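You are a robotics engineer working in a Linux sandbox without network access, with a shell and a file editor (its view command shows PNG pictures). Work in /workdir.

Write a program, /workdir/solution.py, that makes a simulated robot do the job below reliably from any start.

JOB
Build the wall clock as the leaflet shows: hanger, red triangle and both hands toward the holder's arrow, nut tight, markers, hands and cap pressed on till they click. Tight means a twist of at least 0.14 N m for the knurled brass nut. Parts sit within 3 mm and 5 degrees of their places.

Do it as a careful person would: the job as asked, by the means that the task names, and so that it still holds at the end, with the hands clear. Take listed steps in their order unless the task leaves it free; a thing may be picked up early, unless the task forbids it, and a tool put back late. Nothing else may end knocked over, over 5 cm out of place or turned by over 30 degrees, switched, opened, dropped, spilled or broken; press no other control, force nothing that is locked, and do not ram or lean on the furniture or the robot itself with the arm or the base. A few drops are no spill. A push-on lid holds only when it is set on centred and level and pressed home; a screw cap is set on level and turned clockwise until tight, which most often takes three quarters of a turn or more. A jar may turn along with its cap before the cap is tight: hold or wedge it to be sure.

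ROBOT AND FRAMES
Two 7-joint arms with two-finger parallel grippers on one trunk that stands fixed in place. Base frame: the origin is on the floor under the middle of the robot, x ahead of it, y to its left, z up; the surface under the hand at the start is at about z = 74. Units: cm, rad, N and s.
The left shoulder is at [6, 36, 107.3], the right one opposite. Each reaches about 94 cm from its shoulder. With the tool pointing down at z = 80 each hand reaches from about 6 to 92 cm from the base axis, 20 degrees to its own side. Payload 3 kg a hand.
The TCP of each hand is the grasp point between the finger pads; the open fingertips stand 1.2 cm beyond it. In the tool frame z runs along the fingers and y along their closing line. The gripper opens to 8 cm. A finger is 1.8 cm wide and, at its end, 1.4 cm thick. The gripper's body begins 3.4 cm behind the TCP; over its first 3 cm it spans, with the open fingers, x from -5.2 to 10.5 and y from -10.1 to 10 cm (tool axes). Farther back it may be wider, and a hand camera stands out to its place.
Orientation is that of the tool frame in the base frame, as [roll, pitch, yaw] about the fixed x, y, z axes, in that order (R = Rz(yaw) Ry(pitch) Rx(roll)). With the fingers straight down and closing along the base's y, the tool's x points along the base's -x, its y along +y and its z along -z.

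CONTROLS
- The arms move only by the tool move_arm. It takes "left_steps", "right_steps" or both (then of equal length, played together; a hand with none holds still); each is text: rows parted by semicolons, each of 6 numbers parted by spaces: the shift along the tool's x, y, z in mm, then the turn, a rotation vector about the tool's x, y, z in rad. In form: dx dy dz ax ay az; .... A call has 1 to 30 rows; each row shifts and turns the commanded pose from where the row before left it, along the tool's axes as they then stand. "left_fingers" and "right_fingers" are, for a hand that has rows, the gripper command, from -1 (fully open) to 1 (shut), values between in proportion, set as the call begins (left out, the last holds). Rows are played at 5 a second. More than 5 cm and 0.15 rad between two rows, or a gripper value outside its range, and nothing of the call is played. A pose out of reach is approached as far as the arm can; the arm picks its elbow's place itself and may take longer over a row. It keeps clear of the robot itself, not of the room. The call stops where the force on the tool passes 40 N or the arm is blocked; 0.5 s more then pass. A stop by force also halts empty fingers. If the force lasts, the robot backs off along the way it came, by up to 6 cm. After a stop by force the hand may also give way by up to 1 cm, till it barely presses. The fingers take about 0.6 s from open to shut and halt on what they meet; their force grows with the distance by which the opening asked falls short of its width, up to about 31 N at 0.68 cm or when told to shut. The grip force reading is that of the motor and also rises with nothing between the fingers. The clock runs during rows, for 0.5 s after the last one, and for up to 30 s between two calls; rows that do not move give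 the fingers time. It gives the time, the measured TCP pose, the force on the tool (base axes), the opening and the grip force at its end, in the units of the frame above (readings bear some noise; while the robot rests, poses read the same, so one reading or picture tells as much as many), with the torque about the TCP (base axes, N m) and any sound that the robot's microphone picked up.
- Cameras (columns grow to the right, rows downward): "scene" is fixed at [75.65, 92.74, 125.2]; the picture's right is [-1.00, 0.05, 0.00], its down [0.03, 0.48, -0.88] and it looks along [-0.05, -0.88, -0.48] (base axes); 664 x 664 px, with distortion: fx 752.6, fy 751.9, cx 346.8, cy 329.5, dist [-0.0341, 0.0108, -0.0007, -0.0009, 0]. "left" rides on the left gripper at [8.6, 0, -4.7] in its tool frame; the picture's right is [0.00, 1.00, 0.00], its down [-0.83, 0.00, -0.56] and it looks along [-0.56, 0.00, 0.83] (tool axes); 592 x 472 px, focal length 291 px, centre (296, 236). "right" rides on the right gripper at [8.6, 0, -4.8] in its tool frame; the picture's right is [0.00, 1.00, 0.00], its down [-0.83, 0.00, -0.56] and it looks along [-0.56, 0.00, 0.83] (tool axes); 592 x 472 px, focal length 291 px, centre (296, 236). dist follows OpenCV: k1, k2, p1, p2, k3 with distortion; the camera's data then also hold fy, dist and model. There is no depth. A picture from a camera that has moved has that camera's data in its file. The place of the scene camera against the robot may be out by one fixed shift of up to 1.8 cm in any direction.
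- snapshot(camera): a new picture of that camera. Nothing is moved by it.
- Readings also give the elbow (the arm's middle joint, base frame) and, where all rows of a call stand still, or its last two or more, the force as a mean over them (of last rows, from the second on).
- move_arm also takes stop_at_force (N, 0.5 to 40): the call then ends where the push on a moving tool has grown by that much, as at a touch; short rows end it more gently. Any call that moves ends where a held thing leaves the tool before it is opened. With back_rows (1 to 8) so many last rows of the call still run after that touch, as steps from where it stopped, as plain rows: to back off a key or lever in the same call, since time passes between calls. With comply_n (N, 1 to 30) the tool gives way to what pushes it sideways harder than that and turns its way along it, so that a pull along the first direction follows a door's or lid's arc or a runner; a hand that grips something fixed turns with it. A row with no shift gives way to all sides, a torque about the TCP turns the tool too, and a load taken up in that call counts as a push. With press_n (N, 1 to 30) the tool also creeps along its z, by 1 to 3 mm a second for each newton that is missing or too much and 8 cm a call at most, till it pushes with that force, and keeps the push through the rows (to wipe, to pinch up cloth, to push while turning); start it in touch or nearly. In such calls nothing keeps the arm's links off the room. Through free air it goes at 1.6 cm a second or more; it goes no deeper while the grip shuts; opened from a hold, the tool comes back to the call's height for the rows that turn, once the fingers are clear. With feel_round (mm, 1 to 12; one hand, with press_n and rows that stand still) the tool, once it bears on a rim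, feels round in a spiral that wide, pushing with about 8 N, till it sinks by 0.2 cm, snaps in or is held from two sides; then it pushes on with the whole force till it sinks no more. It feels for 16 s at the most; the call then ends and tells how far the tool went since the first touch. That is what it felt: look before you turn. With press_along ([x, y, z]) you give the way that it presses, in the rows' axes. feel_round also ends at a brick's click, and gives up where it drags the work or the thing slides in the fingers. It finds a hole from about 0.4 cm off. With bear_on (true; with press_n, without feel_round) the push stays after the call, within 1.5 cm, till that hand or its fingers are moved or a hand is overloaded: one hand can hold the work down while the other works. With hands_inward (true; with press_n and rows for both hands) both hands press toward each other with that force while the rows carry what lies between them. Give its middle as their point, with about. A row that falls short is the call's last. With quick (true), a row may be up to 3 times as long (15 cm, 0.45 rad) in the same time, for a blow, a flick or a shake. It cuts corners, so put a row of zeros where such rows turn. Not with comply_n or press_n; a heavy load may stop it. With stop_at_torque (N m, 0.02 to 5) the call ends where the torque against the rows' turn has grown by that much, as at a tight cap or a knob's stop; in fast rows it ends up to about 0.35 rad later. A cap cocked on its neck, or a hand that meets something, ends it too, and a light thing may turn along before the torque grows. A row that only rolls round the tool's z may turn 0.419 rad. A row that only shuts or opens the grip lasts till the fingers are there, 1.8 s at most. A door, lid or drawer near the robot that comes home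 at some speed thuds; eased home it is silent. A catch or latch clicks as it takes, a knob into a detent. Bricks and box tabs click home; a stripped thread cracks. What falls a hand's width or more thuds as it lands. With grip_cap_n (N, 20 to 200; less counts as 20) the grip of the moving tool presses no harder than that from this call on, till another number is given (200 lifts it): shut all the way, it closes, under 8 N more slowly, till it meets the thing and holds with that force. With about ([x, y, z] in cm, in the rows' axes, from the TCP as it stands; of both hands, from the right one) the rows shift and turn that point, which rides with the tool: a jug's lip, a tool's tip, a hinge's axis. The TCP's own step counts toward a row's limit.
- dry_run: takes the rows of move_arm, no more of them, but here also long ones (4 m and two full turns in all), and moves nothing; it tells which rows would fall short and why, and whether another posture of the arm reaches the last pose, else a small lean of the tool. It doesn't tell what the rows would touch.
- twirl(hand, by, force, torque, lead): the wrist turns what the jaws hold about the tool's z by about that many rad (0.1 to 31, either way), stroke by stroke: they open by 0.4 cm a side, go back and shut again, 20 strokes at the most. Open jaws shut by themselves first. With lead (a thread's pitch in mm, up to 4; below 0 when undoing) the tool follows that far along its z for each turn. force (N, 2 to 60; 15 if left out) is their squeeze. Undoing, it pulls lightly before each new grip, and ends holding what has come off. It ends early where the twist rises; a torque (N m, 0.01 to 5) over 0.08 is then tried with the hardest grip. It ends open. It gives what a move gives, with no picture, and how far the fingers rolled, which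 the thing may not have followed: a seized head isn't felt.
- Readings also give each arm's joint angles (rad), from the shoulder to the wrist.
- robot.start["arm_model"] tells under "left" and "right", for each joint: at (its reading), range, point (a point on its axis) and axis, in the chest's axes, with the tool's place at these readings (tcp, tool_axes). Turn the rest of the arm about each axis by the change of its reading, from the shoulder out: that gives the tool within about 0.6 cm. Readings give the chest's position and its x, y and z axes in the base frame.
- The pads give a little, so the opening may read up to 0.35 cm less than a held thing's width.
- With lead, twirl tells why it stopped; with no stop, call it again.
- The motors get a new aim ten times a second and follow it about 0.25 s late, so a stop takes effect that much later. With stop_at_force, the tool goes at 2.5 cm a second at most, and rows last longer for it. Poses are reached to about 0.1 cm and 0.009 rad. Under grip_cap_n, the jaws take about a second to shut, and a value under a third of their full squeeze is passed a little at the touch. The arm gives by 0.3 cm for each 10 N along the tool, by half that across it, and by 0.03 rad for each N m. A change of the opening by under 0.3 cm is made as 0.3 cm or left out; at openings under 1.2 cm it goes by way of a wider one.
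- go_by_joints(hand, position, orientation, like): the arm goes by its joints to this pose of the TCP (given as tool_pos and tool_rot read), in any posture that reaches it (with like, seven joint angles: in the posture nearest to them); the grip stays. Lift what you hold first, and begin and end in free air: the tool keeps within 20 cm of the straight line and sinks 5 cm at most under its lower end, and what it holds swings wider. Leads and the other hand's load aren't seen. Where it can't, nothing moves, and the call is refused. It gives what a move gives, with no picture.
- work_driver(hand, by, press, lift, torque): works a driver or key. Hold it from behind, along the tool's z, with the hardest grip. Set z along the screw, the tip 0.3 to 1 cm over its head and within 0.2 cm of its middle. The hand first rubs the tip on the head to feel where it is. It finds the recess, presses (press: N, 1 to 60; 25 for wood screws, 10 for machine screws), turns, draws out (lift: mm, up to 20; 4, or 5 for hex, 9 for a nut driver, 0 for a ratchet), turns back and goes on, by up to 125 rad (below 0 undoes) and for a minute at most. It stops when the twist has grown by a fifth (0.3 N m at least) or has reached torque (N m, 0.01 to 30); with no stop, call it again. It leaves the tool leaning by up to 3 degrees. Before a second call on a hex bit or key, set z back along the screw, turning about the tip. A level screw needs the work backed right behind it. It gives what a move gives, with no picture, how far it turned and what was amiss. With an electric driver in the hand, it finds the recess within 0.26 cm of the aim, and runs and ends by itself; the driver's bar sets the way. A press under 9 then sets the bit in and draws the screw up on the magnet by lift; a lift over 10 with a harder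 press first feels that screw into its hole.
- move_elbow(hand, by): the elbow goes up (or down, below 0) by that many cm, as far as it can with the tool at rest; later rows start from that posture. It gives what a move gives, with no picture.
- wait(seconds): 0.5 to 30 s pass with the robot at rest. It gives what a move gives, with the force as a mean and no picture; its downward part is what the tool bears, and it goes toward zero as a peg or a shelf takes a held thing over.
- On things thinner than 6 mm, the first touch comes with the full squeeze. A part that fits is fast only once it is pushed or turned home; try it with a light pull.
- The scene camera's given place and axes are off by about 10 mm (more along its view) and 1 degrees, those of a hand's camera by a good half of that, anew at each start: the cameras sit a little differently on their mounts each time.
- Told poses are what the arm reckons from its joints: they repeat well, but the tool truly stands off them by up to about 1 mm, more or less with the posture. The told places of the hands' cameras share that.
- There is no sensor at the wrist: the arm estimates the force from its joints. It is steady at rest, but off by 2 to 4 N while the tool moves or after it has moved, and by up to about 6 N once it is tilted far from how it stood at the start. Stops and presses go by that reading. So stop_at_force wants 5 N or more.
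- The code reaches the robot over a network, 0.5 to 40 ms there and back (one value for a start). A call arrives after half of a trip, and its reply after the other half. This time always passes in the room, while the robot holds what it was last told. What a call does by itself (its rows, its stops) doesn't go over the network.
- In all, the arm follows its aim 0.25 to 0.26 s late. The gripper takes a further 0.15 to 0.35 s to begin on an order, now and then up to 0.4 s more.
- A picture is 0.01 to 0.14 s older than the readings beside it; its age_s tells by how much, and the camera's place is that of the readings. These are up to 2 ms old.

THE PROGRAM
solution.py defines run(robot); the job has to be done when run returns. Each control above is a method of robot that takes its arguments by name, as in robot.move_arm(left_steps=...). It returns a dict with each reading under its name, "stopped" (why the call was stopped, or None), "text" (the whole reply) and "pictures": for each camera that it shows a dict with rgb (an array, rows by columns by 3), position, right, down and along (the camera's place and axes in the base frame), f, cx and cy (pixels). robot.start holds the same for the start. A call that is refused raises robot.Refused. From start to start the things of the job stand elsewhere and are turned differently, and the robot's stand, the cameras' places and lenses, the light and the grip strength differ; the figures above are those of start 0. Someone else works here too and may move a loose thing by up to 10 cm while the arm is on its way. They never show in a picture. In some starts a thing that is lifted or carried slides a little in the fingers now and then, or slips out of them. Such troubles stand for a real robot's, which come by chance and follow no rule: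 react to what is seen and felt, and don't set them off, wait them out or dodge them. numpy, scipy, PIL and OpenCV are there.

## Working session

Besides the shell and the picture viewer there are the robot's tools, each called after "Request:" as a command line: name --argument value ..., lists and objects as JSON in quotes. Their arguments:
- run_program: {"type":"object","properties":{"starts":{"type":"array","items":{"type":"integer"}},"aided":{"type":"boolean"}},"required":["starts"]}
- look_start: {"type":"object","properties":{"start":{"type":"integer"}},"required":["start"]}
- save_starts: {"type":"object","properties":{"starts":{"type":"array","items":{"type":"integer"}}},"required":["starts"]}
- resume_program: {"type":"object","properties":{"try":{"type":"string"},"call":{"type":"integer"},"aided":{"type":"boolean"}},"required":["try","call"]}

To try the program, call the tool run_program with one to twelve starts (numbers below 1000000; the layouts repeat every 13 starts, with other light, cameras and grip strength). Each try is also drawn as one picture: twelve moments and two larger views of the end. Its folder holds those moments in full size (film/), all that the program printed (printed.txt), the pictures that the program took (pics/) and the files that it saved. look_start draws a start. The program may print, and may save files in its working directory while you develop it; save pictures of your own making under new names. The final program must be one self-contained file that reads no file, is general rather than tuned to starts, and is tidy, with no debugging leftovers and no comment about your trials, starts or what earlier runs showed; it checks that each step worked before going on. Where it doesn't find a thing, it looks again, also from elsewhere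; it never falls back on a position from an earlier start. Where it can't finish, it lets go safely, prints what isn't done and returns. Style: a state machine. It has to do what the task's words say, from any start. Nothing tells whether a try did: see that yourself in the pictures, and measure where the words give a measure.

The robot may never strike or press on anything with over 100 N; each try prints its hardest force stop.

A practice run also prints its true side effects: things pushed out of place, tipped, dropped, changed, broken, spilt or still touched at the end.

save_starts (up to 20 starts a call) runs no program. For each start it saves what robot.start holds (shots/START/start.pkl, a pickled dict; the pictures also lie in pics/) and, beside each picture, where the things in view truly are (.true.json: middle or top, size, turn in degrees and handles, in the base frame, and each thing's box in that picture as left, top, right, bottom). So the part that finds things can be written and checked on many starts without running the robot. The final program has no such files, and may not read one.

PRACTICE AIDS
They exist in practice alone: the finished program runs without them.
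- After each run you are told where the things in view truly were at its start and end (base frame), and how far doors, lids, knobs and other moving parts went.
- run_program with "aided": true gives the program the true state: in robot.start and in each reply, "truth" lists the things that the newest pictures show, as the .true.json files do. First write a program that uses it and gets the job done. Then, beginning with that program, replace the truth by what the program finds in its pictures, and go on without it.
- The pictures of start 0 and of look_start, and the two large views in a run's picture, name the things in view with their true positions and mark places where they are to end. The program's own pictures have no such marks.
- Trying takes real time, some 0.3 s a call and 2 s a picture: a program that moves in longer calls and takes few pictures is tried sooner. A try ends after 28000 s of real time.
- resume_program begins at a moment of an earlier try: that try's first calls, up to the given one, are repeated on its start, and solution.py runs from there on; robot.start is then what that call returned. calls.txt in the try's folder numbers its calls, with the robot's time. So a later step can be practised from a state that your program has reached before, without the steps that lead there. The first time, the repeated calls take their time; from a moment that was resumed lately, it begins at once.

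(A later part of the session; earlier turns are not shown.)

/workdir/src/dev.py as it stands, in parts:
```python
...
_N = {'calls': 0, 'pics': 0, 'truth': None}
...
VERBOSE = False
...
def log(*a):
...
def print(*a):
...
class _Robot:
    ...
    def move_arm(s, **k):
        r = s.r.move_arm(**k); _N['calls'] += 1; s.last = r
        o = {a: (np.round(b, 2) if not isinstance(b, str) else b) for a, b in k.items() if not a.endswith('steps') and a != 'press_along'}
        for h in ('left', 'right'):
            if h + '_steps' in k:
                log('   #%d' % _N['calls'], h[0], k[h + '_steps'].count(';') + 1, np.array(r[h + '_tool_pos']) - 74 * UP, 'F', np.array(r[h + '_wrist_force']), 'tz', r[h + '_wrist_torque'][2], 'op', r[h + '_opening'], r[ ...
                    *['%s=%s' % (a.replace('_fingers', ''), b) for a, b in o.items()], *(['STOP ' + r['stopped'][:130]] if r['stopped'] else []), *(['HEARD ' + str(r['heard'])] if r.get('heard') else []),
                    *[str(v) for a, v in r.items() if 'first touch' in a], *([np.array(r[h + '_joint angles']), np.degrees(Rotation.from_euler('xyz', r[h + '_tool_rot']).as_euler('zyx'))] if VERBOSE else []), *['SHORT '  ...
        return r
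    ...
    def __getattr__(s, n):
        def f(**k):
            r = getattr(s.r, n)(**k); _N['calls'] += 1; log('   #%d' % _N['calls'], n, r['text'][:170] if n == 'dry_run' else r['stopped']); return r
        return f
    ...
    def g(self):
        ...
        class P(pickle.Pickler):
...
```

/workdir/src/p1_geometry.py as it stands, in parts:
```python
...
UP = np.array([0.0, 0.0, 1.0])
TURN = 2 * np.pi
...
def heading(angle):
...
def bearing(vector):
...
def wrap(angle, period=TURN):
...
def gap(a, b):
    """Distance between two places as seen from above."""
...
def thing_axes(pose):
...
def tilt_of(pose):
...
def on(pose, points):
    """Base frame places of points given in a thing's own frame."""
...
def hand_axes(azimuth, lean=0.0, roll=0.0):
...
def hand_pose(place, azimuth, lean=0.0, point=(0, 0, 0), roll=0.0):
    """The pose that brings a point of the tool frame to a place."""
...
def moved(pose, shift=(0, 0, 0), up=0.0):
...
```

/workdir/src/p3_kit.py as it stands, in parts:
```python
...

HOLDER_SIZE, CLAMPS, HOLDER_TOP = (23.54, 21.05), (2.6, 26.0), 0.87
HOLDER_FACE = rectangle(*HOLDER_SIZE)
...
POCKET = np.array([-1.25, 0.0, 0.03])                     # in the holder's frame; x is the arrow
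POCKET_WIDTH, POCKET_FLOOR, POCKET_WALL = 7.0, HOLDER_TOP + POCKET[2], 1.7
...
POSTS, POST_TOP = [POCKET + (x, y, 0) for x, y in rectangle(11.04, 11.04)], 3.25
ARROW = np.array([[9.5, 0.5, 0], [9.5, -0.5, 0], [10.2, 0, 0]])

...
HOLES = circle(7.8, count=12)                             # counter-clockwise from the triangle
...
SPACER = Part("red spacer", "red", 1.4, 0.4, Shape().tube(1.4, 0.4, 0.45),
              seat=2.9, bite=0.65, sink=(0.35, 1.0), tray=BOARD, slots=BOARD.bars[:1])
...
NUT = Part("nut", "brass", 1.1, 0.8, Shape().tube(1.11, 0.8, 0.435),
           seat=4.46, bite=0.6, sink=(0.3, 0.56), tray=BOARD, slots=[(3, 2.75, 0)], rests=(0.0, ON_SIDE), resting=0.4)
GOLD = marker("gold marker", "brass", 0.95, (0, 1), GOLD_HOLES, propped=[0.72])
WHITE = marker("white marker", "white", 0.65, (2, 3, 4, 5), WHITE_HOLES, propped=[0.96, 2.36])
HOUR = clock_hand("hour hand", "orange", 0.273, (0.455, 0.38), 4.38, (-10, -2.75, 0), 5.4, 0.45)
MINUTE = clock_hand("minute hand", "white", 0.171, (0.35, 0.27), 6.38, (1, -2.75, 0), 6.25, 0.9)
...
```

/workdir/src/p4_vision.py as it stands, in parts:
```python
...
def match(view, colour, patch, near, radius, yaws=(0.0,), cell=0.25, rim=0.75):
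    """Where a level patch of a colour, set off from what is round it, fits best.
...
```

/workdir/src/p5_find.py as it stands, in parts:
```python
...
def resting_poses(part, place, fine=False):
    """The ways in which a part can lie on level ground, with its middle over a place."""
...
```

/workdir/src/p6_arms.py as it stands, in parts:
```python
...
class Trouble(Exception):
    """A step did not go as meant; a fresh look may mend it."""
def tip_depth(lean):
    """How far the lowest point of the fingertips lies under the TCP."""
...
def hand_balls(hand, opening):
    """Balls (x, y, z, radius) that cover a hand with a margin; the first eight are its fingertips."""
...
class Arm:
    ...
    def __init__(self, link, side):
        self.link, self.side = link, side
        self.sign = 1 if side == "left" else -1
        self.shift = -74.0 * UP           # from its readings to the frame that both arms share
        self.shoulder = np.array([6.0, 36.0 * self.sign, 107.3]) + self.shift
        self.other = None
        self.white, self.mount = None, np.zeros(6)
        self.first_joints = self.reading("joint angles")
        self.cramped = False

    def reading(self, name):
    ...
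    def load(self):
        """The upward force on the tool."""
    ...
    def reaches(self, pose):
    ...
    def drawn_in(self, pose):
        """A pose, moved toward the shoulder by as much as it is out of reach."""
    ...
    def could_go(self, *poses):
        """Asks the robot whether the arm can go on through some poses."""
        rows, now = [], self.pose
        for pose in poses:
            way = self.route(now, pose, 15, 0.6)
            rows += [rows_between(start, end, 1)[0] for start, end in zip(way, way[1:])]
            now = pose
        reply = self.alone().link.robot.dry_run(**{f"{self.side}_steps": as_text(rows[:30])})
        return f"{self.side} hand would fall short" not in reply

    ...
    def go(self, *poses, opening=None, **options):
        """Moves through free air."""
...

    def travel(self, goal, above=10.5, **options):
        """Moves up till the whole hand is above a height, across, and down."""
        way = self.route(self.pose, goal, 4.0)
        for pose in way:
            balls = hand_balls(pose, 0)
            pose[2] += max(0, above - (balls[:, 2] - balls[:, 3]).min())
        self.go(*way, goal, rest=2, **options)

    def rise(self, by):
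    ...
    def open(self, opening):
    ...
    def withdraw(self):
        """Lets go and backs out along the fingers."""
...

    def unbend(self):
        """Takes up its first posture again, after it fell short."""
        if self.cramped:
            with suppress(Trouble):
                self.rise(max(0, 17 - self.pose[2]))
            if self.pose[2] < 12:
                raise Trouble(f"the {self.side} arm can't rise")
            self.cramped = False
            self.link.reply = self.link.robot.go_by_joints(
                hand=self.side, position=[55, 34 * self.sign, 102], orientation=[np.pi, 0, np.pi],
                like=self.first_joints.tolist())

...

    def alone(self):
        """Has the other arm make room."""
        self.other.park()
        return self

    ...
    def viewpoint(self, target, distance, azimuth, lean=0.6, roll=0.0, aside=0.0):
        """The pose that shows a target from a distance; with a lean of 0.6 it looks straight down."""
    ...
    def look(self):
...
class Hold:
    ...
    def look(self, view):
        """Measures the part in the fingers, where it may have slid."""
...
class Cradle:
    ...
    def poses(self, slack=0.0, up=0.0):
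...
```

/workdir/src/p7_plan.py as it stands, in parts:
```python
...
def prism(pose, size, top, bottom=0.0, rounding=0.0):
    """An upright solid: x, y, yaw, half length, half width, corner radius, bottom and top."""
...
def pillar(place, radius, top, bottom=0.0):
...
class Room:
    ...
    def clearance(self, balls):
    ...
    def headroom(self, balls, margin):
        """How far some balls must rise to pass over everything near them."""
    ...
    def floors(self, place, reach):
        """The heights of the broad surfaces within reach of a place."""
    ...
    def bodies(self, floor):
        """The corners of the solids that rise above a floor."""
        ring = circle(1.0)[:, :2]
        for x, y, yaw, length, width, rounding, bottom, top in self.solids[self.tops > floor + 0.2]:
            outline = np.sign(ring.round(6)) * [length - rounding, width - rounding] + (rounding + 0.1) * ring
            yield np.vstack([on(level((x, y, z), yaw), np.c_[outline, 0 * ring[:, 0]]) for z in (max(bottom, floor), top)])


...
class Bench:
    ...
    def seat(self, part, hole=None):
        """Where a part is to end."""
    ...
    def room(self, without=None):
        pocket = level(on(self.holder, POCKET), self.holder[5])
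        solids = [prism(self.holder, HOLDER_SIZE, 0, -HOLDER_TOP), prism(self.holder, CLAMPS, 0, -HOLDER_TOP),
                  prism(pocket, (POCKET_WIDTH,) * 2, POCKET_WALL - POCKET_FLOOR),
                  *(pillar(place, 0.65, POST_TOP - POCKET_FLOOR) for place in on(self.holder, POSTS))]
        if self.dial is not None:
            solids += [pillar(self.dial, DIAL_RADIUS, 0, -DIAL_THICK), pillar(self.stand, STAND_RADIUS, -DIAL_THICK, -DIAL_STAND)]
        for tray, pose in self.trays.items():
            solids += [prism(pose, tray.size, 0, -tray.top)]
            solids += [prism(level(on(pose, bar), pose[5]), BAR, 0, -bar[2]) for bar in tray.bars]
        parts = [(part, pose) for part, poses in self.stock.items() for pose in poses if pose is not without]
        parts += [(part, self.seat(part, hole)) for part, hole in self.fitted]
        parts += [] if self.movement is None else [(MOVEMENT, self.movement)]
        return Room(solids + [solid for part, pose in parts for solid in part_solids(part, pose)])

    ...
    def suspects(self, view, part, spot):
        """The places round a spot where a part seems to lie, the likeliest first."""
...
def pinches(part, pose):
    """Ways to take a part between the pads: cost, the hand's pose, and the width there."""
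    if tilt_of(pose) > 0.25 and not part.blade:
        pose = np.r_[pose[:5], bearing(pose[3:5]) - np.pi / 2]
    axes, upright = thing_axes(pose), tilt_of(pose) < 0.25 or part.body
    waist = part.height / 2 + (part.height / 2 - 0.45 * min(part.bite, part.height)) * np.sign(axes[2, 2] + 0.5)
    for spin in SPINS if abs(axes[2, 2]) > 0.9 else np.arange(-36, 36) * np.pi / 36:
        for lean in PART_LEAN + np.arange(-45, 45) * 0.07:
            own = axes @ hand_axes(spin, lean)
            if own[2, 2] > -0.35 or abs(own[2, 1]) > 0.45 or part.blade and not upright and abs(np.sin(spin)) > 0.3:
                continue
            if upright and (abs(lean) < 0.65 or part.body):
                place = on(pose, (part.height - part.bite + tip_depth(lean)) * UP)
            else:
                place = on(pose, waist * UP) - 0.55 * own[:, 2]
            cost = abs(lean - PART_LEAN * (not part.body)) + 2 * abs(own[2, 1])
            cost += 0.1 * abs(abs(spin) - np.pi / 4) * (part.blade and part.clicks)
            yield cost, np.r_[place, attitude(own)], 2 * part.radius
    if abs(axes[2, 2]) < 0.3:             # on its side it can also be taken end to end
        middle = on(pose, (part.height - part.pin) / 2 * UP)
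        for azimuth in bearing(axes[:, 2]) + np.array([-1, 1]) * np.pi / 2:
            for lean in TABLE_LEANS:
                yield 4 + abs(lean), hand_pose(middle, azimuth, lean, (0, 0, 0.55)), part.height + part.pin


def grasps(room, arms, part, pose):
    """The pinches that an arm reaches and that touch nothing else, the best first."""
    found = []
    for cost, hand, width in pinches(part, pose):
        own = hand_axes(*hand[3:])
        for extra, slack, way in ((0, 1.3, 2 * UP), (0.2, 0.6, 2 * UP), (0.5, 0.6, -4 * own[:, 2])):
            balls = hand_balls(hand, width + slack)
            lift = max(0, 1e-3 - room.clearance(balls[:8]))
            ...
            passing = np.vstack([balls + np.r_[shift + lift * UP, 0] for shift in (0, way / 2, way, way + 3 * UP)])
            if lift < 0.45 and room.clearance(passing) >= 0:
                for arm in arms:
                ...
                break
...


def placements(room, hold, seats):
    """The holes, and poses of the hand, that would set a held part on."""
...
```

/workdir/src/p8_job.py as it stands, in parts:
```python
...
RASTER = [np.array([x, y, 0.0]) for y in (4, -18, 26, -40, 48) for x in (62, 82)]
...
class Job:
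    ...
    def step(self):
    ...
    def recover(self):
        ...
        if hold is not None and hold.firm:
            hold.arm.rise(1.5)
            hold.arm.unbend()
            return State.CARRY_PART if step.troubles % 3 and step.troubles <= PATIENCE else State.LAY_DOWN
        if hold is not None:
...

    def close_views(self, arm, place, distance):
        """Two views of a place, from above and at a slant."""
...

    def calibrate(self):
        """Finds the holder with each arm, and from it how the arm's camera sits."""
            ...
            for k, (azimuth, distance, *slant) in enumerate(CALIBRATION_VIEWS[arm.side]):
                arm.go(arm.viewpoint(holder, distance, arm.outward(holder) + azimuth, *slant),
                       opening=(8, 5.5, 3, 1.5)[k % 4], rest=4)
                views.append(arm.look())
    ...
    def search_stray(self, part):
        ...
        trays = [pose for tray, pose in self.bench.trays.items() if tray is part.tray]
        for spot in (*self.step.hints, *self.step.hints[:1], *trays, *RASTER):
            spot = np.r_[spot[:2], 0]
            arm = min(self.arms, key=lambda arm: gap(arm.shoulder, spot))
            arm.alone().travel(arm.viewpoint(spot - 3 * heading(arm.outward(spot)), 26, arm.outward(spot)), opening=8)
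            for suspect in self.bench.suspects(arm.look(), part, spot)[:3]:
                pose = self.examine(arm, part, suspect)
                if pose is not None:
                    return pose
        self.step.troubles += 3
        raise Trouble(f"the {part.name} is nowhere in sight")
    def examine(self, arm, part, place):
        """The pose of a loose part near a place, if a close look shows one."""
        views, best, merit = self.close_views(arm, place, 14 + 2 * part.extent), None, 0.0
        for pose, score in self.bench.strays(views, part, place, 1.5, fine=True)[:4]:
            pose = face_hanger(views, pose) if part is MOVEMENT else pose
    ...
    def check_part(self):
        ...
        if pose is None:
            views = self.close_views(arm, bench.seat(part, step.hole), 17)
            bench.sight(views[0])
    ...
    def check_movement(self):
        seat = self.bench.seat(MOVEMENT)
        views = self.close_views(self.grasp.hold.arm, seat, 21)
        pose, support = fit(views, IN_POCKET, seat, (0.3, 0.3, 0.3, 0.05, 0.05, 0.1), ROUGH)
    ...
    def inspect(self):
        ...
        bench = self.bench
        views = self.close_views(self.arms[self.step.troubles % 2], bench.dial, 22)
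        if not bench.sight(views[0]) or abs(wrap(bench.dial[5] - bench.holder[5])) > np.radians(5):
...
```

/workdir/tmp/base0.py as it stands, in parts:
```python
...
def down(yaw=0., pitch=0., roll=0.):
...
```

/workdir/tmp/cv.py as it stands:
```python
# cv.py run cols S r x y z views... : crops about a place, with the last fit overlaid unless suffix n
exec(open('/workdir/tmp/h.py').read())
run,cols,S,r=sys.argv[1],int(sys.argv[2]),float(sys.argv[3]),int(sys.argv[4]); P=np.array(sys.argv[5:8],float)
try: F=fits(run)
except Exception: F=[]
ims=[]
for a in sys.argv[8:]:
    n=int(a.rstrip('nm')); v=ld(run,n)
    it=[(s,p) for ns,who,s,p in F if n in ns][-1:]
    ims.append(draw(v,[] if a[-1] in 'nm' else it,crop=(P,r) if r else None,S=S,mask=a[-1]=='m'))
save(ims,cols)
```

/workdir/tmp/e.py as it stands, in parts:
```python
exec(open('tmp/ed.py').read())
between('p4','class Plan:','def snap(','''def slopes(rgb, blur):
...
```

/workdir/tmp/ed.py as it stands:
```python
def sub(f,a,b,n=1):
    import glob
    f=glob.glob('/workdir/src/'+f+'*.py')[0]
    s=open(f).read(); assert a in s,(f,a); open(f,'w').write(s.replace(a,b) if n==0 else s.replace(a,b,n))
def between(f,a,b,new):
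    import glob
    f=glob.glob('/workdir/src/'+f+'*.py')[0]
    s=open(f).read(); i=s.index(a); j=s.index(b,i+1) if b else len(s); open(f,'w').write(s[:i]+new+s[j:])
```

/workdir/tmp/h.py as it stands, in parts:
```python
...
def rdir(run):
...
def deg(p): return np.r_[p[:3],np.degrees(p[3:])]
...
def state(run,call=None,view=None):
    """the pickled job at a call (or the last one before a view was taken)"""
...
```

View /workdir/tmp/a.png

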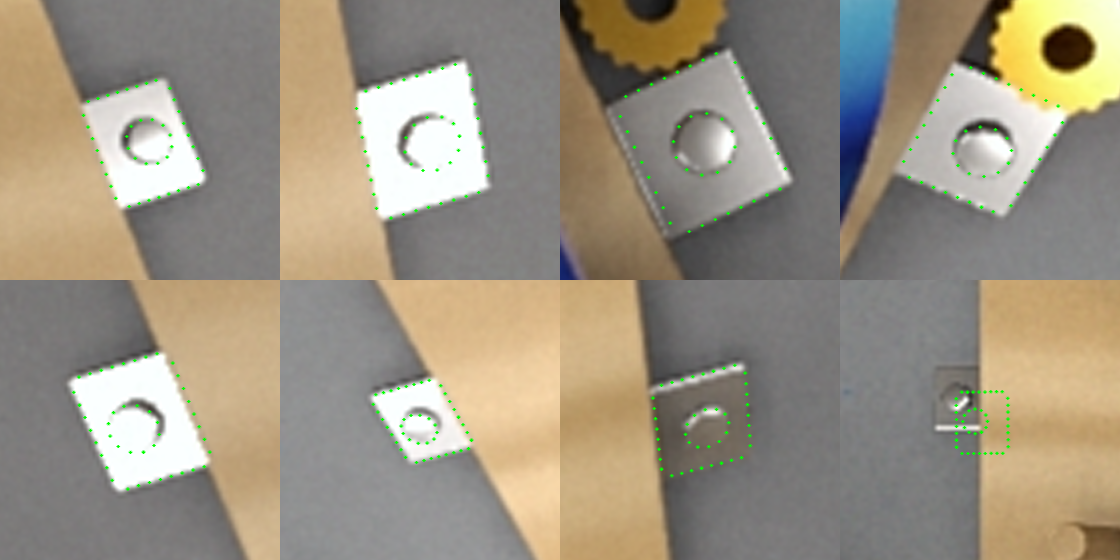

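```bash
cd /workdir && cat > tmp/c5.py <<'E'
exec(open('tmp/h.py').read())
import re
np.set_printoptions(precision=2)
r=sys.argv[1]; lo,hi=int(sys.argv[2]),int(sys.argv[3]); side=sys.argv[4]; last=None
for l in open(rdir(r)+'/log.txt'):
    m=re.match(r'STATE (.*) call (\d+)',l)
    if m and lo<=int(m[2])<=hi:
        j=state(r,int(m[2])); a=getattr(j,side); q=a.reading('joint angles')
        if last is None or abs(q-last).max()>.1: print(m[2],m[1][:25].ljust(25),q,a.reading('elbow').round(),deg(a.pose).round())
        last=q
E
python tmp/c5.py 35.22 0 225 left; python tmp/c5.py 35.20 100 135 left;  python tmp/c5.py 35.13 200 330 left; python - <<'E'
import pickle
s=pickle.load(open('/workdir/shots/0/start.pkl','rb'))
print([j['range'] for j in s['arm_model']['left']['joints']] if 'joints' in s['arm_model']['left'] else s['arm_model']['left'])
E
grep -h SHORT runs/035*/log.txt | cut -c1-60,120-300
```

```text
0 calibrate finding the hol [ 0.26 -0.13  0.09  2.44  0.02  0.83  0.34] [ 10.  34. 140.] [ 50.  20.  25. 180.   0.   0.]
46 survey finding the parts  [ 0.47 -0.27 -0.76  2.43 -0.23  0.93 -0.43] [  6.  42. 139.] [ 50.  50.  28. 163.   0.   0.]
58 pick_part movement        [ 2.7  -1.2  -2.34  0.83 -0.86  1.3  -2.  ] [ 37.  44. 113.] [86. 45. 16. 56.  6.  0.]
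65 carry_part movement       [ 2.63 -1.31 -2.28  0.95 -0.9   1.2  -1.33] [ 37.  46. 110.] [84. 42.  6. 91. -0. -0.]
67 recover movement          [ 2.64 -1.2  -2.06  1.45 -1.11  1.18 -2.41] [ 37.  44. 115.] [74. 18.  9. -2. -1.  0.]
68 find_part movement        [ 2.61 -1.12 -1.97  1.45 -1.05  1.28 -2.43] [ 36.  45. 118.] [74. 18. 16. -2. -1.  0.]
77 pick_part movement        [ 2.62 -1.1  -2.    1.43 -1.11  1.24 -1.76] [ 36.  44. 119.] [77. 20. 17. 36.  6.  0.]
84 carry_part movement       [ 2.65 -1.15 -2.12  1.5  -1.06  1.11 -0.97] [ 36.  44. 116.] [74. 18.  8. 80.  0.  0.]
97 find_part red spacer      [ 2.67 -1.08 -2.06  1.49 -1.11  1.17 -1.71] [ 36.  43. 119.] [75. 16. 14. 34.  6.  0.]
99 pick_part red spacer      [ 1.15 -0.9  -1.29  2.36 -0.91  1.27 -2.18] [  4.  61. 129.] [50. 50. 28. 34.  0. -0.]
152 seat_dial dial            [ 2.19 -1.   -2.41  1.56 -0.29  1.24  0.82] [ 28.  57. 119.] [ 64.  52.   5. 238.  31.  -0.]
176 check_dial dial           [ 2.64 -1.18 -2.24  1.18 -0.32  1.24  1.34] [ 36.  45. 115.] [ 77.  25.  12. 246.  32.   0.]
179 find_part washer          [ 2.78 -0.88 -2.31  1.5  -0.48  1.05  1.67] [ 34.  40. 123.] [ 73.  15.  16. 246.  11.  -0.]
181 pick_part washer          [ 1.78  0.36 -2.12  2.42  0.38  0.96  0.55] [ 11.  28. 138.] [ 50.  50.  28. 246.   0.   0.]
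220 recover nut               [ 2.86 -1.47 -1.6   1.23 -1.58  1.56 -1.74] [ 38.  37. 110.] [75.  4. 17. 26.  6. -0.]
222 find_part nut             [ 0.29 -0.11 -0.25  2.33 -0.04  0.92  0.07] [ 11.  37. 140.] [ 55.  34.  28. 180.   0.   0.]
106 carry_part red spacer     [ 1.16 -0.93 -1.29  2.35 -0.92  1.3  -2.17] [  4.  61. 128.] [50. 50. 28. 34. -0.  0.]
117 recover red spacer        [ 2.86 -1.69 -1.52  1.28 -2.01  1.36 -2.16] [ 38.  37. 104.] [78.  1. 12. -3. 22. -0.]
120 find_part red spacer      [ 0.23 -0.11 -0.18  2.34 -0.03  0.91  0.06] [ 11.  37. 140.] [ 55.  34.  28. 180.  -0.   0.]
133 pick_part red spacer      [-0.37 -0.2   0.06  2.43  0.01  0.91 -3.  ] [  8.  36. 140.] [50. 50. 28. 26.  0.  0.]
200 find_part nut             [ 1.16 -0.92 -1.29  2.35 -0.92  1.3   1.45] [  4.  61. 128.] [ 50.  50.  28. 242.  -0.  -0.]
276 check_dial aligning the d [ 2.61 -1.3  -1.88  1.48 -1.26  1.3  -2.08] [ 37.  45. 113.] [73. 15. 11. 12.  0.  0.]
278 turn_dial aligning the di [ 2.53 -1.18 -1.84  1.63 -1.37  1.21 -1.97] [ 35.  47. 117.] [73. 15. 16. 12. 11. -0.]
280 recover aligning the dial [ 2.85 -1.54 -1.58  0.96 -1.62  1.94 -0.18] [ 39.  37. 108.] [ 75.  20.  12. 132.  21.  -1.]
282 check_dial aligning the d [ 0.23 -0.11 -0.19  2.33 -0.03  0.92  0.06] [ 11.  36. 140.] [ 55.  34.  28. 180.   0.  -0.]
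284 turn_dial aligning the di [ 0.33  0.77 -0.05  1.32  0.1   1.24  0.24] [ 33.  27. 124.] [ 73.  15.  16. 180.  11.  -0.]
299 check_dial aligning the d [ 0.06  0.98 -0.04  1.11  0.55  1.34  0.95] [ 37.  34. 118.] [ 78.  24.  12. 244.  32.  -0.]
302 tighten_nut tightening th [ 0.38  0.69 -0.15  1.5   0.35  1.02  1.2 ] [ 31.  27. 127.] [ 73.  15.  16. 244.  12.   0.]
{'at': [0.11956, 0.12549, 0.07522, 1.88042, -0.0096, 1.13534, 0.19967], 'range': [[-2.86234, 2.86234], [-1.72788, 1.72788], [-2.86234, 2.86234], [0.10472, 3.03687], [-2.86234, 2.86234], [-0.57596, 3.12414], [-3.64774, 2.07694]], 'point': [[6.0, 36.0, 0.0], [6.0, 36.0, 0.0], [9.93, 35.53, 31.35], [17.96, 33.94, 30.32], [55.52, 26.47, 21.63], [55.52, 26.47, 21.63], [64.16, 24.72, 10.94]], 'axis': [[0.0, 0.0, -1.0], [0.1193, 0.9929, 0.0], [-0.1242, 0.0149, -0.9921], [0.193, 0.9812, -0.0094], [-0.8892, 0.1789, 0.4212], [0.197, 0.9804, -0.0006], [-0.0005, 0.0007, 1.0]], 'slides': [False, False, False, False, False, False, False], 'tcp': [64.16, 24.72, 0.94], 'tool_axes': [[-1.0, -0.0014, -0.0005], [-0.0014, 1.0, -0.0007], [0.0005, -0.0007, -1.0]]}
   #279 l 30 [75.44 20.27 11.97] F [ 1.6 -0.5  0.6] tz 0.24 ed as far as the arm can: row 20 (row 20: joint 1 at its end (1 is at the shou
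   #280 l 9 [75.44 20.21 12.09] F [ 0.8  0.  -0.1] tz 0.04 od as far as the arm can: row 1 (row 1: joint 1 at its end (1 is at the should
   #281 l 5 [75.44 20.45 15.66] F [0.7 0.9 0.1] tz 0.03 op 8he arm can: row 4 (row 4: joint 1 at its end (1 is at the should
   #839 r 8 [ 54.64 -33.25   7.95] F [ 2.5 -3.   1.3] tz 0.1roached as far as the arm can: row 6 (row 6: joint 6 at its end (1 is at the shoul
   #1390 r 7 [ 76.73 -18.66  17.49] F [ 3.  -1.8  0. ] tz -0proached as far as the arm can: row 2 (row 2: joint 5, 6 at its end (1 is at the sh
   #117 l 13 [78.08  1.18 11.93] F [-1.2 -0.2 -0.3] tz 0.03 hed as far as the arm can: row 6 (row 6: joint 1, 2 at its end (1 is at the sho
   #220 l 20 [74.96  4.49 16.97] F [-0.3 -0.7  0.4] tz 0.0 oas the arm can: row 2 (row 2: joint 1 at its end (1 is at the should
   #350 l 20 [74.56  4.26 17.7 ] F [ 0.1 -0.4  0.4] tz -0.02r as the arm can: row 3 (row 3: joint 1 at its end (1 is at the should
   #400 l 13 [69.83 31.28 21.26] F [ 0.5 -0.8  0.4] tz 0.15  as the arm can: row 3 (row 3: joint 5, 6 at its end (1 is at the sho
   #449 r 15 [ 71.53 -23.45  21.26] F [0.9 0.6 0.4] tz -0.02ar as the arm can: row 3 (row 3: joint 5, 6 at its end (1 is at the sh
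```

```bash
cd /workdir && cat > tmp/e1.py <<'E'
exec(open('tmp/ed.py').read())
between('p6','    def unbend(self):','    def alone(self):','''    def unbend(self, goal):
        """Goes by its joints to above a goal.  Rows would leave it twisted, or twist it near its shoulder."""
        joints = self.reading("joint angles")
        if self.cramped or not self.squeezes and (joints[1] < 0.1 or abs(joints[2]) > 1.0):
            if self.pose[2] < 17:
                with suppress(Trouble):
                    self.rise(19 - self.pose[2])
            if self.pose[2] < 12:
                raise Trouble(f"the {self.side} arm can't rise")
            goal = self.drawn_in(moved(goal, up=max(0, 19 - goal[2])))
            outward = self.outward(goal)
            with suppress(self.link.robot.Refused):
                self.link.reply = self.link.robot.go_by_joints(
                    hand=self.side, position=(goal[:3] - self.shift).tolist(),
                    orientation=Rotation.from_matrix(hand_axes(*goal[3:])).as_euler("xyz").tolist(),
                    like=[-self.sign * outward, 0.3, 0, 1.8, 0, 1.1, self.sign * (goal[3] - outward) - np.pi])
                self.cramped = False

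    def park(self):
        now, place = self.pose, np.array([59.0, 66.0 * self.sign, 24.0])
        if gap(now, place) > 2:
            pose = hand_pose(place, now[3])
            self.travel(pose if self.reaches(pose) else hand_pose(place, self.outward(place)), above=18)

''')
sub('p6','''        self.first_joints = self.reading("joint angles")
''','')
sub('p6','''    def travel(self, goal, above=10.5, **options):
        """Moves up till the whole hand is above a height, across, and down."""
''','''    def travel(self, goal, above=10.5, rest=2, **options):
        """Moves up till the whole hand is above a height, across, and down."""
        self.unbend(goal)
''')
sub('p6','self.go(*way, goal, rest=2, **options)','self.go(*way, goal, rest=rest, **options)')
sub('p6','''        rows, now = [], self.pose
        for pose in poses:''','''        self.alone().unbend(poses[0])
        rows, now = [], self.pose
        for pose in poses:''')
sub('p6','reply = self.alone().link.robot.dry_run','reply = self.link.robot.dry_run')
sub('p8','''                arm.go(arm.viewpoint(holder, distance, arm.outward(holder) + azimuth, *slant),
                       opening=(8, 5.5, 3, 1.5)[k % 4], rest=4)''','''                arm.travel(arm.viewpoint(holder, distance, arm.outward(holder) + azimuth, *slant),
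                           opening=(8, 5.5, 3, 1.5)[k % 4], rest=4)''')
sub('p8','''            hold.arm.rise(1.5)
            hold.arm.unbend()
''','''            hold.arm.rise(1.5)
''')
sub('p8','''            with suppress(Trouble):
                arm.withdraw()
            arm.unbend()
''','''            with suppress(Trouble):
                arm.withdraw()
''')
sub('p3','HOLDER_SIZE, CLAMPS, HOLDER_TOP = (23.54, 21.05), (2.6, 26.0), 0.87','HOLDER_SIZE, HOLDER_TOP = (23.54, 21.05), 0.87')
sub('p3','ARROW = np','CLAMPS, SCREWS = (2.35, 25.4), [POCKET + (0, y, 0) for y in (-11.7, 11.7)]\nARROW = np')
sub('p7','''prism(self.holder, CLAMPS, 0, -HOLDER_TOP),
''','''prism(moved(pocket, up=-POCKET_FLOOR), CLAMPS, 0.25),
                  *(pillar(place - POCKET_FLOOR * UP, 0.5, 0.5) for place in on(self.holder, SCREWS)),
''')
sub('p7','self.tops > floor + 0.2]','self.tops > floor + 0.3]')
sub('dev',"*([np.array(r[h + '_joint angles']), np.degrees(Rotation.from_euler('xyz', r[h + '_tool_rot']).as_euler('zyx'))] if VERBOSE else [])","*(['Q', np.round(r[h + '_joint angles'], 1)] if abs(r[h + '_joint angles'][2]) > 1 or 'short' in r['text'] else [])")
sub('dev',"r = getattr(s.r, n)(**k); _N['calls'] += 1; log(","_N['calls'] += 1\n            try: r = getattr(s.r, n)(**k)\n            except s.Refused as e: log('   REFUSED', n, str(e)[:200]); raise\n            log(")
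sub('dev',"else r['stopped']); return r","else (r['stopped'], k['hand'], np.round(r[k['hand'] + '_joint angles'], 1))); return r")
E
python tmp/e1.py; awk '/INJECT minute/{c=1} c==1' runs/035_start13/log.txt | head -330 | grep "STATE\|PRINT\|MEAS\|GRASP\|MOVED\|HEARD\|STOP\|find_on_seat" | cut -c1-200
```

```text
PRINT INJECT minute hand 20 21 [73.37 14.92  9.65  0.08 -0.08 -0.72]
PRINT minute hand: injected drop
STATE recover minute hand call 1066 t 1936.7
STATE check_part minute hand call 1067 t 1938.0
   SCAN find_on_seat [268] [73.14 14.98  6.47  0.    0.   -9.79] 0.07 T nut [73.1, 15.0, 78.9] -86.0 0
   FIT find_on_seat [268] [73.05 14.97  6.69  1.43 -3.14 -7.2 ] d [-0.09 -0.01  0.21  1.43 -3.14  2.59] 0.46 T nut [73.1, 15.0, 78.9] -86.0 0
   SCAN find_on_seat [269, 270] [ 73.16  14.98   6.64   0.     0.   -17.79] 0.14 T spacer [73.2, 15.0, 77.1] -76.0 0
   FIT find_on_seat [269, 270] [ 73.17  14.96   6.65  -0.6   -1.69 -16.83] d [ 0.01 -0.02  0.01 -0.6  -1.69  0.96] 0.48 T spacer [73.2, 15.0, 77.1] -76.0 0
PRINT minute hand: the minute hand is not on its seat
STATE recover minute hand call 1072 t 1944.0
STATE find_part minute hand call 1072 t 1944.0
   MEAS [273, 274] [ 74.15  18.16   4.4    0.     0.   -15.78] d [-0.01  0.03  0.    0.    0.   -0.7 ] 0.85 
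   MEAS [273, 274] [  74.15   18.16    5.2   -48.27 -173.35  163.97] d [-0.01  0.03  0.    0.    0.   -0.47] 0.83 
   MEAS [273, 274] [ 74.23  18.25   5.1   63.64 -63.64 -42.7 ] d [-0.02  0.02  0.    0.    0.    2.3 ] 0.47 
   GRASP left [74.15 18.16  5.92 29.22 20.05 -0.  ] lean after 0.35 w 1.4 2.7 [0. 0. 2.] cpu 0.8
STATE pick_part minute hand call 1082 t 1968.0
STATE carry_part minute hand call 1089 t 1981.6
   MEAS [277] [73.21 14.96  9.67  0.2   0.03  0.84] d [-0.09 -0.07  0.    0.    0.    1.  ] 0.53 T dial [73.1, 15.0, 77.8] -91.0 0
   MEAS [278] [ 72.93  14.81   8.15 -11.83   5.29  16.96] d [ -0.16  -0.26   0.01 -12.15   4.99  17.56] 0.80 T dial [73.1, 15.0, 77.8] -91.0 0
PRINT minute hand: the minute hand has turned in the fingers
STATE recover minute hand call 1094 t 1985.3
STATE lay_down minute hand call 1095 t 1986.8
   #1098 l 14 [77.81 38.97  1.75] F [-0.7  1.2  1.7] tz 0.12 op 1.22 33.4 stop_at_force=6 STOP stopped in row 14 (left hand): the force on the tool changed by as much as was asked; the commanded pose 
STATE find_part minute hand call 1100 t 1998.0
   MEAS [281, 282] [78.06 39.06  0.    0.    0.   16.32] d [-0.02 -0.    0.    0.    0.    0.28] 0.88 
   MEAS [281, 282] [  78.06   39.06    0.8    51.18 -172.51 -164.35] d [-0.02 -0.    0.    0.    0.   -0.87] 0.89 
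   MEAS [281, 282] [77.99 39.52  0.7  86.93 23.29 13.65] d [ 0.02  0.07  0.    0.    0.   -1.35] 0.49 
   GRASP left [ 78.06  39.06   1.52 -13.68  20.05  -0.  ] lean after 0.35 w 1.4 2.7 [0. 0. 2.] cpu 0.6
STATE pick_part minute hand call 1111 t 2020.0
STATE carry_part minute hand call 1118 t 2034.1
   MEAS [285] [ 73.3   15.03   9.73   5.02  -1.23 -13.67] d [  0.18   0.02   0.     4.79  -0.96 -13.51] 0.77 T dial [73.1, 15.0, 77.8] -91.0 0
   MEAS [286] [73.21 15.    8.2   4.77 -1.52 -0.84] d [ 0.02 -0.03  0.    0.    0.   -0.09] 0.88 T dial [73.1, 15.0, 77.8] -91.0 0
STATE fit_part minute hand call 1124 t 2041.8
   #1125 l 15 [73.01 14.97  9.01] F [-1.2  1.4  1.8] tz 0.13 op 1.24 33.5 stop_at_force=6 STOP stopped in row 8 (left hand): the force on the tool changed by as much as was asked; the commanded pose n
   #1126 l 3 [72.87 15.17  7.63] F [-2.3 -0.2  1.8] tz 0.02 op 1.24 33.9 press_n=8 feel_round=2.5 STOP stopped in row 3 (left hand): it sank and bears again, or is held from two sides; the commanded p
   MEAS [287] [73.09 15.22  6.17  4.58 -1.94 -0.11] d [0.01 0.02 0.   0.   0.   0.09] 0.68 T nut [73.1, 15.1, 78.9] -86.0 0
STATE check_part minute hand call 1139 t 2064.0
   SCAN find_on_seat [288] [73.11 15.09  6.31  0.    0.   -0.54] 0.62 T nut [73.1, 15.1, 78.9] -86.0 0
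   FIT find_on_seat [288] [73.13 15.09  6.44  1.71  3.38  0.58] d [ 0.02 -0.    0.12  1.71  3.38  1.11] 0.85 T nut [73.1, 15.1, 78.9] -86.0 0
PRINT minute hand: the minute hand is not down on its seat
STATE recover minute hand call 1140 t 2064.0
STATE find_part minute hand call 1141 t 2066.1
   GRASP right [73.22 15.05  7.96 44.3  18.87  3.82] lean after 0.35 w 1.4 2.7 [0. 0. 2.] cpu 0.9
STATE pick_part minute hand call 1143 t 2070.5
STATE carry_part minute hand call 1150 t 2083.5
   MEAS [291] [73.22 15.14  9.65 -1.84 -5.42 34.12] d [ 0.01  0.04  0.   -1.92 -6.06 34.57] 0.91 T spacer [73.1, 15.1, 77.1] -76.0 0
   MEAS [292] [73.11 15.06  8.22 -5.42 -1.46 -0.88] d [ 0.   -0.01  0.    0.    0.   -0.19] 0.90 T spacer [73.1, 15.1, 77.1] -76.0 0
STATE fit_part minute hand call 1156 t 2088.9
   MEAS [293] [73.21 15.06  6.48 -5.4  -1.51 -0.9 ] d [ 0.01 -0.01  0.    0.    0.   -0.02] 0.81 T spacer [73.1, 15.1, 77.1] -76.0 0
STATE check_part minute hand call 1172 t 2109.3
   SCAN find_on_seat [294] [73.12 15.1   6.3   0.    0.   -2.86] 0.50 T nut [73.1, 15.1, 78.9] -86.0 0
   FIT find_on_seat [294] [73.14 15.08  6.44 -0.89  3.83 -2.21] d [ 0.02 -0.02  0.14 -0.89  3.83  0.65] 0.86 T nut [73.1, 15.1, 78.9] -86.0 0
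PRINT minute hand: the minute hand is not down on its seat
STATE recover minute hand call 1173 t 2109.3
STATE find_part minute hand call 1174 t 2111.5
   GRASP right [73.25 15.1   7.96 27.47 16.25  1.04] lean after 0.35 w 1.4 2.7 [0. 0. 2.] cpu 0.8
STATE pick_part minute hand call 1175 t 2111.5
STATE carry_part minute hand call 1182 t 2121.6
   MEAS [297] [73.2  15.08  9.68 -2.5  -1.37 17.94] d [ 0.03  0.04  0.   -2.63 -1.6  18.55] 0.90 T spacer [73.2, 15.1, 77.1] -76.0 0
   MEAS [298] [73.2  14.98  8.17 -2.95 -0.66 -0.43] d [ 0.02 -0.03  0.    0.    0.   -0.14] 0.90 T dial [73.1, 15.0, 77.8] -91.0 0
STATE fit_part minute hand call 1188 t 2126.5
   MEAS [299] [73.23 15.02  6.4  -2.93 -0.75 -0.8 ] d [-0.01 -0.01  0.    0.    0.    0.15] 0.85 T spacer [73.2, 15.1, 77.1] -76.0 0
STATE check_part minute hand call 1205 t 2148.0
   SCAN find_on_seat [300] [73.15 15.12  6.45  0.    0.   -0.57] 0.51 T spacer [73.1, 15.1, 77.1] -76.0 0
   FIT find_on_seat [300] [73.15 15.11  6.53 -0.79  3.44 -2.02] d [ 0.   -0.01  0.08 -0.79  3.44 -1.45] 0.86 T spacer [73.1, 15.1, 77.1] -76.0 0
PRINT minute hand: the minute hand is not down on its seat
STATE recover minute hand call 1206 t 2148.0
STATE find_part minute hand call 1207 t 2150.2
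   GRASP left [ 73.24  15.13   8.05 -16.43  16.99  -1.84] lean after 0.35 w 1.4 2.7 [0. 0. 2.] cpu 0.9
STATE pick_part minute hand call 1209 t 2156.0
STATE carry_part minute hand call 1216 t 2167.5
   MEAS [303] [73.13 15.18  9.71  4.81  2.02  2.19] d [0.01 0.1  0.   5.03 1.67 2.92] 0.83 T dial [73.1, 15.0, 77.8] -91.0 0
   MEAS [304] [73.16 14.97  8.17  4.21 -1.66 -0.31] d [-0.    0.    0.    0.    0.   -0.02] 0.86 T spacer [73.2, 15.0, 77.1] -76.0 0
STATE fit_part minute hand call 1222 t 2172.2
   #1223 l 15 [73.09 14.98  8.  ] F [1.2 1.3 0. ] tz 0.04 op 1.22 34.2 stop_at_force=6 STOP stopped in row 14 (left hand): the force on the tool changed by as much as was asked; the commanded pose now
   MEAS [305] [73.21 15.08  6.48  4.21 -1.66 -0.17] d [0.02 0.02 0.   0.   0.   0.14] 0.79 T spacer [73.2, 15.0, 77.1] -76.0 0
STATE check_part minute hand call 1238 t 2192.5
   SCAN find_on_seat [306] [73.13 15.05  6.31  0.    0.   -0.51] 0.58 T dial [73.1, 15.0, 77.8] -91.0 0
   FIT find_on_seat [306] [73.14 15.05  6.4   1.22  3.3   0.37] d [0.01 0.   0.09 1.22 3.3  0.87] 0.82 T dial [73.1, 15.0, 77.8] -91.0 0
PRINT minute hand: the minute hand is not down on its seat
STATE recover minute hand call 1239 t 2192.5
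STATE find_part minute hand call 1240 t 2194.7
```

```bash
cd /workdir && python tmp/cv.py 35.13 4 3 70 75.5 17.5 4.5 273n 274n 2>&1 | tail -3; cp tmp/a.png tmp/m0.png; python tmp/cv.py 35.13 4 3 70 80 39.5 0.3 281n 282n; cp tmp/a.png tmp/m1.png;  python tmp/cv.py 35.13 4 1.5 140 74.5 15 7.5 286n 288n; python -c "
import cv2,numpy as np
a=[cv2.imread('/workdir/tmp/%s.png'%n)[:420,:840] for n in ('m0','m1','a')]
cv2.imwrite('/workdir/tmp/a.png',np.vstack([np.hstack(a[:2]),np.hstack([a[2],a[2]*0])]))"
```

```text
(no output)
```

View /workdir/tmp/a.png

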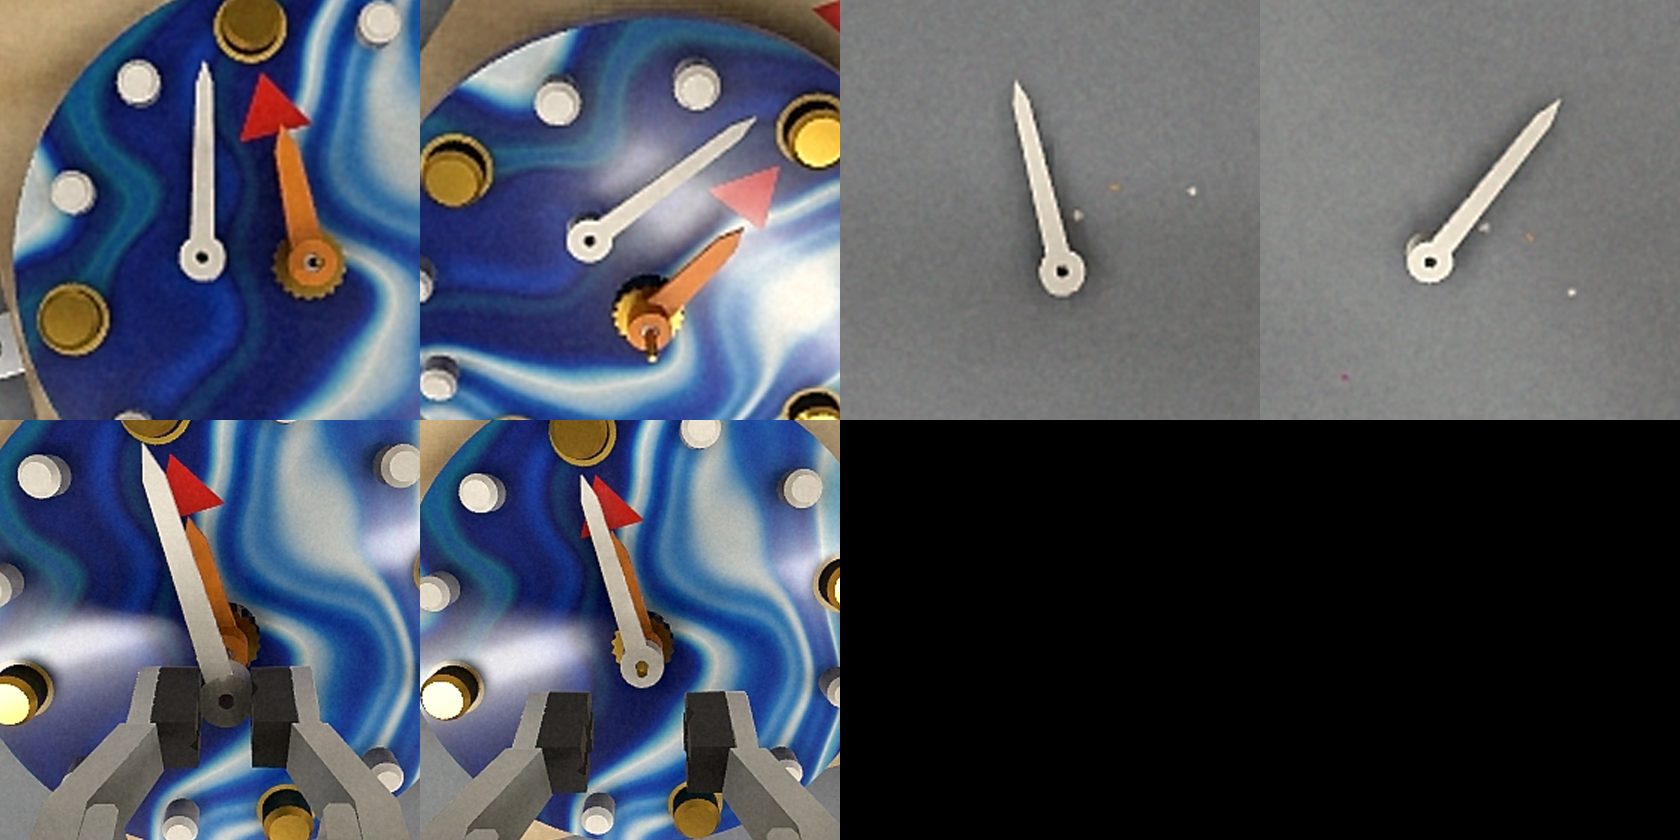

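```bash
cd /workdir && cat > tmp/e1.py <<'E'
exec(open('tmp/ed.py').read())
between('p8','    def close_views(self, arm, place, distance):','    def calibrate(self):','''    def views_of(self, arm, place, distance, slant=None):
        """A view of a place from above, and one at a slant, along an azimuth or against it."""
        room, outward = self.bench.room(), arm.outward(place)
        turn = 0.9 * arm.sign + (0 if slant is None else wrap(slant - outward - 0.9 * arm.sign, np.pi))
        for azimuth, lean in ((outward, 0.6), (outward + turn, 0.0)):
            pose = arm.viewpoint(place, distance, azimuth, lean)
            pose = pose if arm.reaches(pose) else arm.viewpoint(place, distance, azimuth + np.pi * arm.sign, lean)
            arm.alone().travel(moved(pose, up=max(0, room.headroom(hand_balls(pose, 8), 2))), opening=8)
            yield arm.look()

''')
sub('p8','''        for spot in (*self.step.hints, *self.step.hints[:1], *trays, *RASTER):
            spot = np.r_[spot[:2], 0]
            arm = min(self.arms, key=lambda arm: gap(arm.shoulder, spot))
            arm.alone().travel(arm.viewpoint(spot - 3 * heading(arm.outward(spot)), 26, arm.outward(spot)), opening=8)
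            for suspect in self.bench.suspects(arm.look(), part, spot)[:3]:
                pose = self.examine(arm, part, suspect)
                if pose is not None:
                    return pose
''','''        for k, spot in enumerate([*self.step.hints, *trays, *RASTER]):
            spot = np.r_[spot[:2], 0]
            arm = min(self.arms, key=lambda arm: gap(arm.shoulder, spot))
            for view in islice(self.views_of(arm, spot - 3 * heading(arm.outward(spot)), 26), 1 if k else 2):
                for suspect in self.bench.suspects(view, part, spot)[:3]:
                    pose = self.examine(arm, part, suspect)
                    if pose is not None:
                        return pose
''')
sub('p8','''        views, best, merit = self.close_views(arm, place, 14 + 2 * part.extent), None, 0.0
''','''        across = bearing(thing_axes(place)[:, 0]) + np.pi / 2 if part in (HOUR, MINUTE) else None
        views, best, merit = list(self.views_of(arm, place, 14 + 1.5 * part.extent, across)), None, 0.0
''')
sub('p8','views = self.close_views(arm, bench.seat(part, step.hole), 17)','views = list(self.views_of(arm, bench.seat(part, step.hole), 17))')
sub('p8','views = self.close_views(self.grasp.hold.arm, seat, 21)','views = list(self.views_of(self.grasp.hold.arm, seat, 21))')
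sub('p8','views = self.close_views(self.arms[self.step.troubles % 2], bench.dial, 22)','views = list(self.views_of(self.arms[self.step.troubles % 2], bench.dial, 22))')
sub('p7','''            if own[2, 2] > -0.35 or abs(own[2, 1]) > 0.45 or part.blade and not upright and abs(np.sin(spin)) > 0.3:
                continue
            if upright and (abs(lean) < 0.65 or part.body):
                place = on(pose, (part.height - part.bite + tip_depth(lean)) * UP)
            else:
                place = on(pose, waist * UP) - 0.55 * own[:, 2]
''','''            over_blade = part.blade and abs(np.sin(spin)) > 0.2
            if own[2, 2] > -0.35 or abs(own[2, 1]) > 0.45 or over_blade and abs(lean) > 1.0:
                continue
            if upright and abs(lean) < 0.65 or over_blade or part.body:
                place = on(pose, (part.height - part.bite + tip_depth(lean)) * UP)
            else:
                place = on(pose, waist * UP) - 0.55 * own[:, 2]
            if (on(pose, (part.blade, 0, 0)) - place) @ own[:, 2] < -2.9:      # it would meet the gripper's body
                continue
''')
sub('p7','if lift < 0.45 and room','if lift < 0.55 and room')
E
python tmp/e1.py; grep -n close_views src/*.py; cat > tmp/mc.py <<'E'
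exec(open('tmp/h.py').read())
import re
rng=np.random.default_rng(1)
calls={}
for l in open(rdir('35.13')+'/log.txt'):
    m=re.match(r'STATE carry_part (.*) call (\d+)',l)
    if m: calls.setdefault(m[1],[]).append(int(m[2]))
N=int(sys.argv[1])
for part in (SPACER,NUT,GOLD,WHITE,HOUR,MINUTE):
    if sys.argv[2:] and part.name.split()[0] not in sys.argv[2:]: continue
    job=state('35.13',calls[part.name][len(calls[part.name])//3]); b=job.bench; room=b.room()
    a=job.hold.pose; bad=[]; n=0; direct=0; t=time.process_time()
    def free(p,floor):
        pts=on(p,part.hull); return room.clearance(np.c_[pts,0*pts[:,0]]+[0,0,.06,0])>=0
    while n<N:
        s=b.seat(part,rng.choice(len(HOLES)) if part.pin else None)
        place=a[:3]+rng.uniform(0,1)*(s-a)[:3]+rng.normal(0,3,3)
        floor=max(room.floors(place,0.01)); place[2]=floor
        tilt=rng.choice(part.rests); P=[p for p in resting_poses(part,place)[bool(part.pin):] if abs(tilt_of(p)-tilt)<.05]
        p=P[rng.integers(len(P))]
        if not free(p,floor): continue
        if rng.uniform()<0.4:
            d=heading(rng.uniform(0,TURN))*.1
            for k in range(60):
                q=moved(p,d)
                if not free(q,floor) or floor not in room.floors(q,0.01): break
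                p=q
        n+=1; G=grasps(room,job.arms,part,p)
        if not G: bad.append('(%.0f %.0f %.1f t%d)'%(*p[:2],floor,np.degrees(tilt)))
        else: direct+=any(next(placements(room,g.hold,{0:s}),0) for g in G[:6])
    print(part.name,len(bad),'direct',direct,'of',n,*bad[:12],'%.0fs'%(time.process_time()-t))
E
(timeout 550 python tmp/mc.py 80 red nut gold > tmp/o1.txt 2>&1 &) ; timeout 550 python tmp/mc.py 60 white hour minute; sleep 5; cat tmp/o1.txt
```

```text
Traceback (most recent call last):
  File "/workdir/tmp/mc.py", line 18, in <module>
    floor=max(room.floors(place,0.01)); place[2]=floor
ValueError: max() iterable argument is emptyTraceback (most recent call last):
  File "/workdir/tmp/mc.py", line 18, in <module>
    floor=max(room.floors(place,0.01)); place[2]=floor
ValueError: max() iterable argument is empty
```

```bash
cd /workdir && sed -i 's/floor=max(room.floors(place,0.01));/floor=max(room.floors(place,0.01),default=0);/' tmp/mc.py; (timeout 550 python tmp/mc.py 80 red nut gold > tmp/o1.txt 2>&1 &) ; timeout 550 python tmp/mc.py 60 white hour minute; sleep 5; cat tmp/o1.txt
```

```text
white marker 7 direct 22 of 60 (76 25 1.0 t135) (68 22 1.0 t0) (74 24 1.0 t55) (67 22 1.0 t90) (72 24 1.0 t0) (68 26 0.0 t179) (81 20 1.0 t90) 61s
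hour hand 20 direct 22 of 60 (75 -1 0.0 t90) (73 10 4.4 t90) (81 7 1.0 t0) (70 9 4.4 t90) (79 14 4.4 t179) (72 9 4.4 t90) (78 -3 0.0 t179) (79 -3 0.0 t90) (70 6 1.0 t179) (72 -7 0.0 t179) (73 9 4.4 t179) (71 8 4.4 t179) 29s
minute hand 6 direct 26 of 60 (74 17 4.4 t90) (72 40 0.0 t90) (78 30 0.0 t90) (77 31 0.0 t90) (75 30 0.0 t90) (74 42 0.0 t90) 28s
```

```bash
cd /workdir && sleep 20; cat tmp/o1.txt; pgrep -f mc.py
```

```text
7835
7837
```

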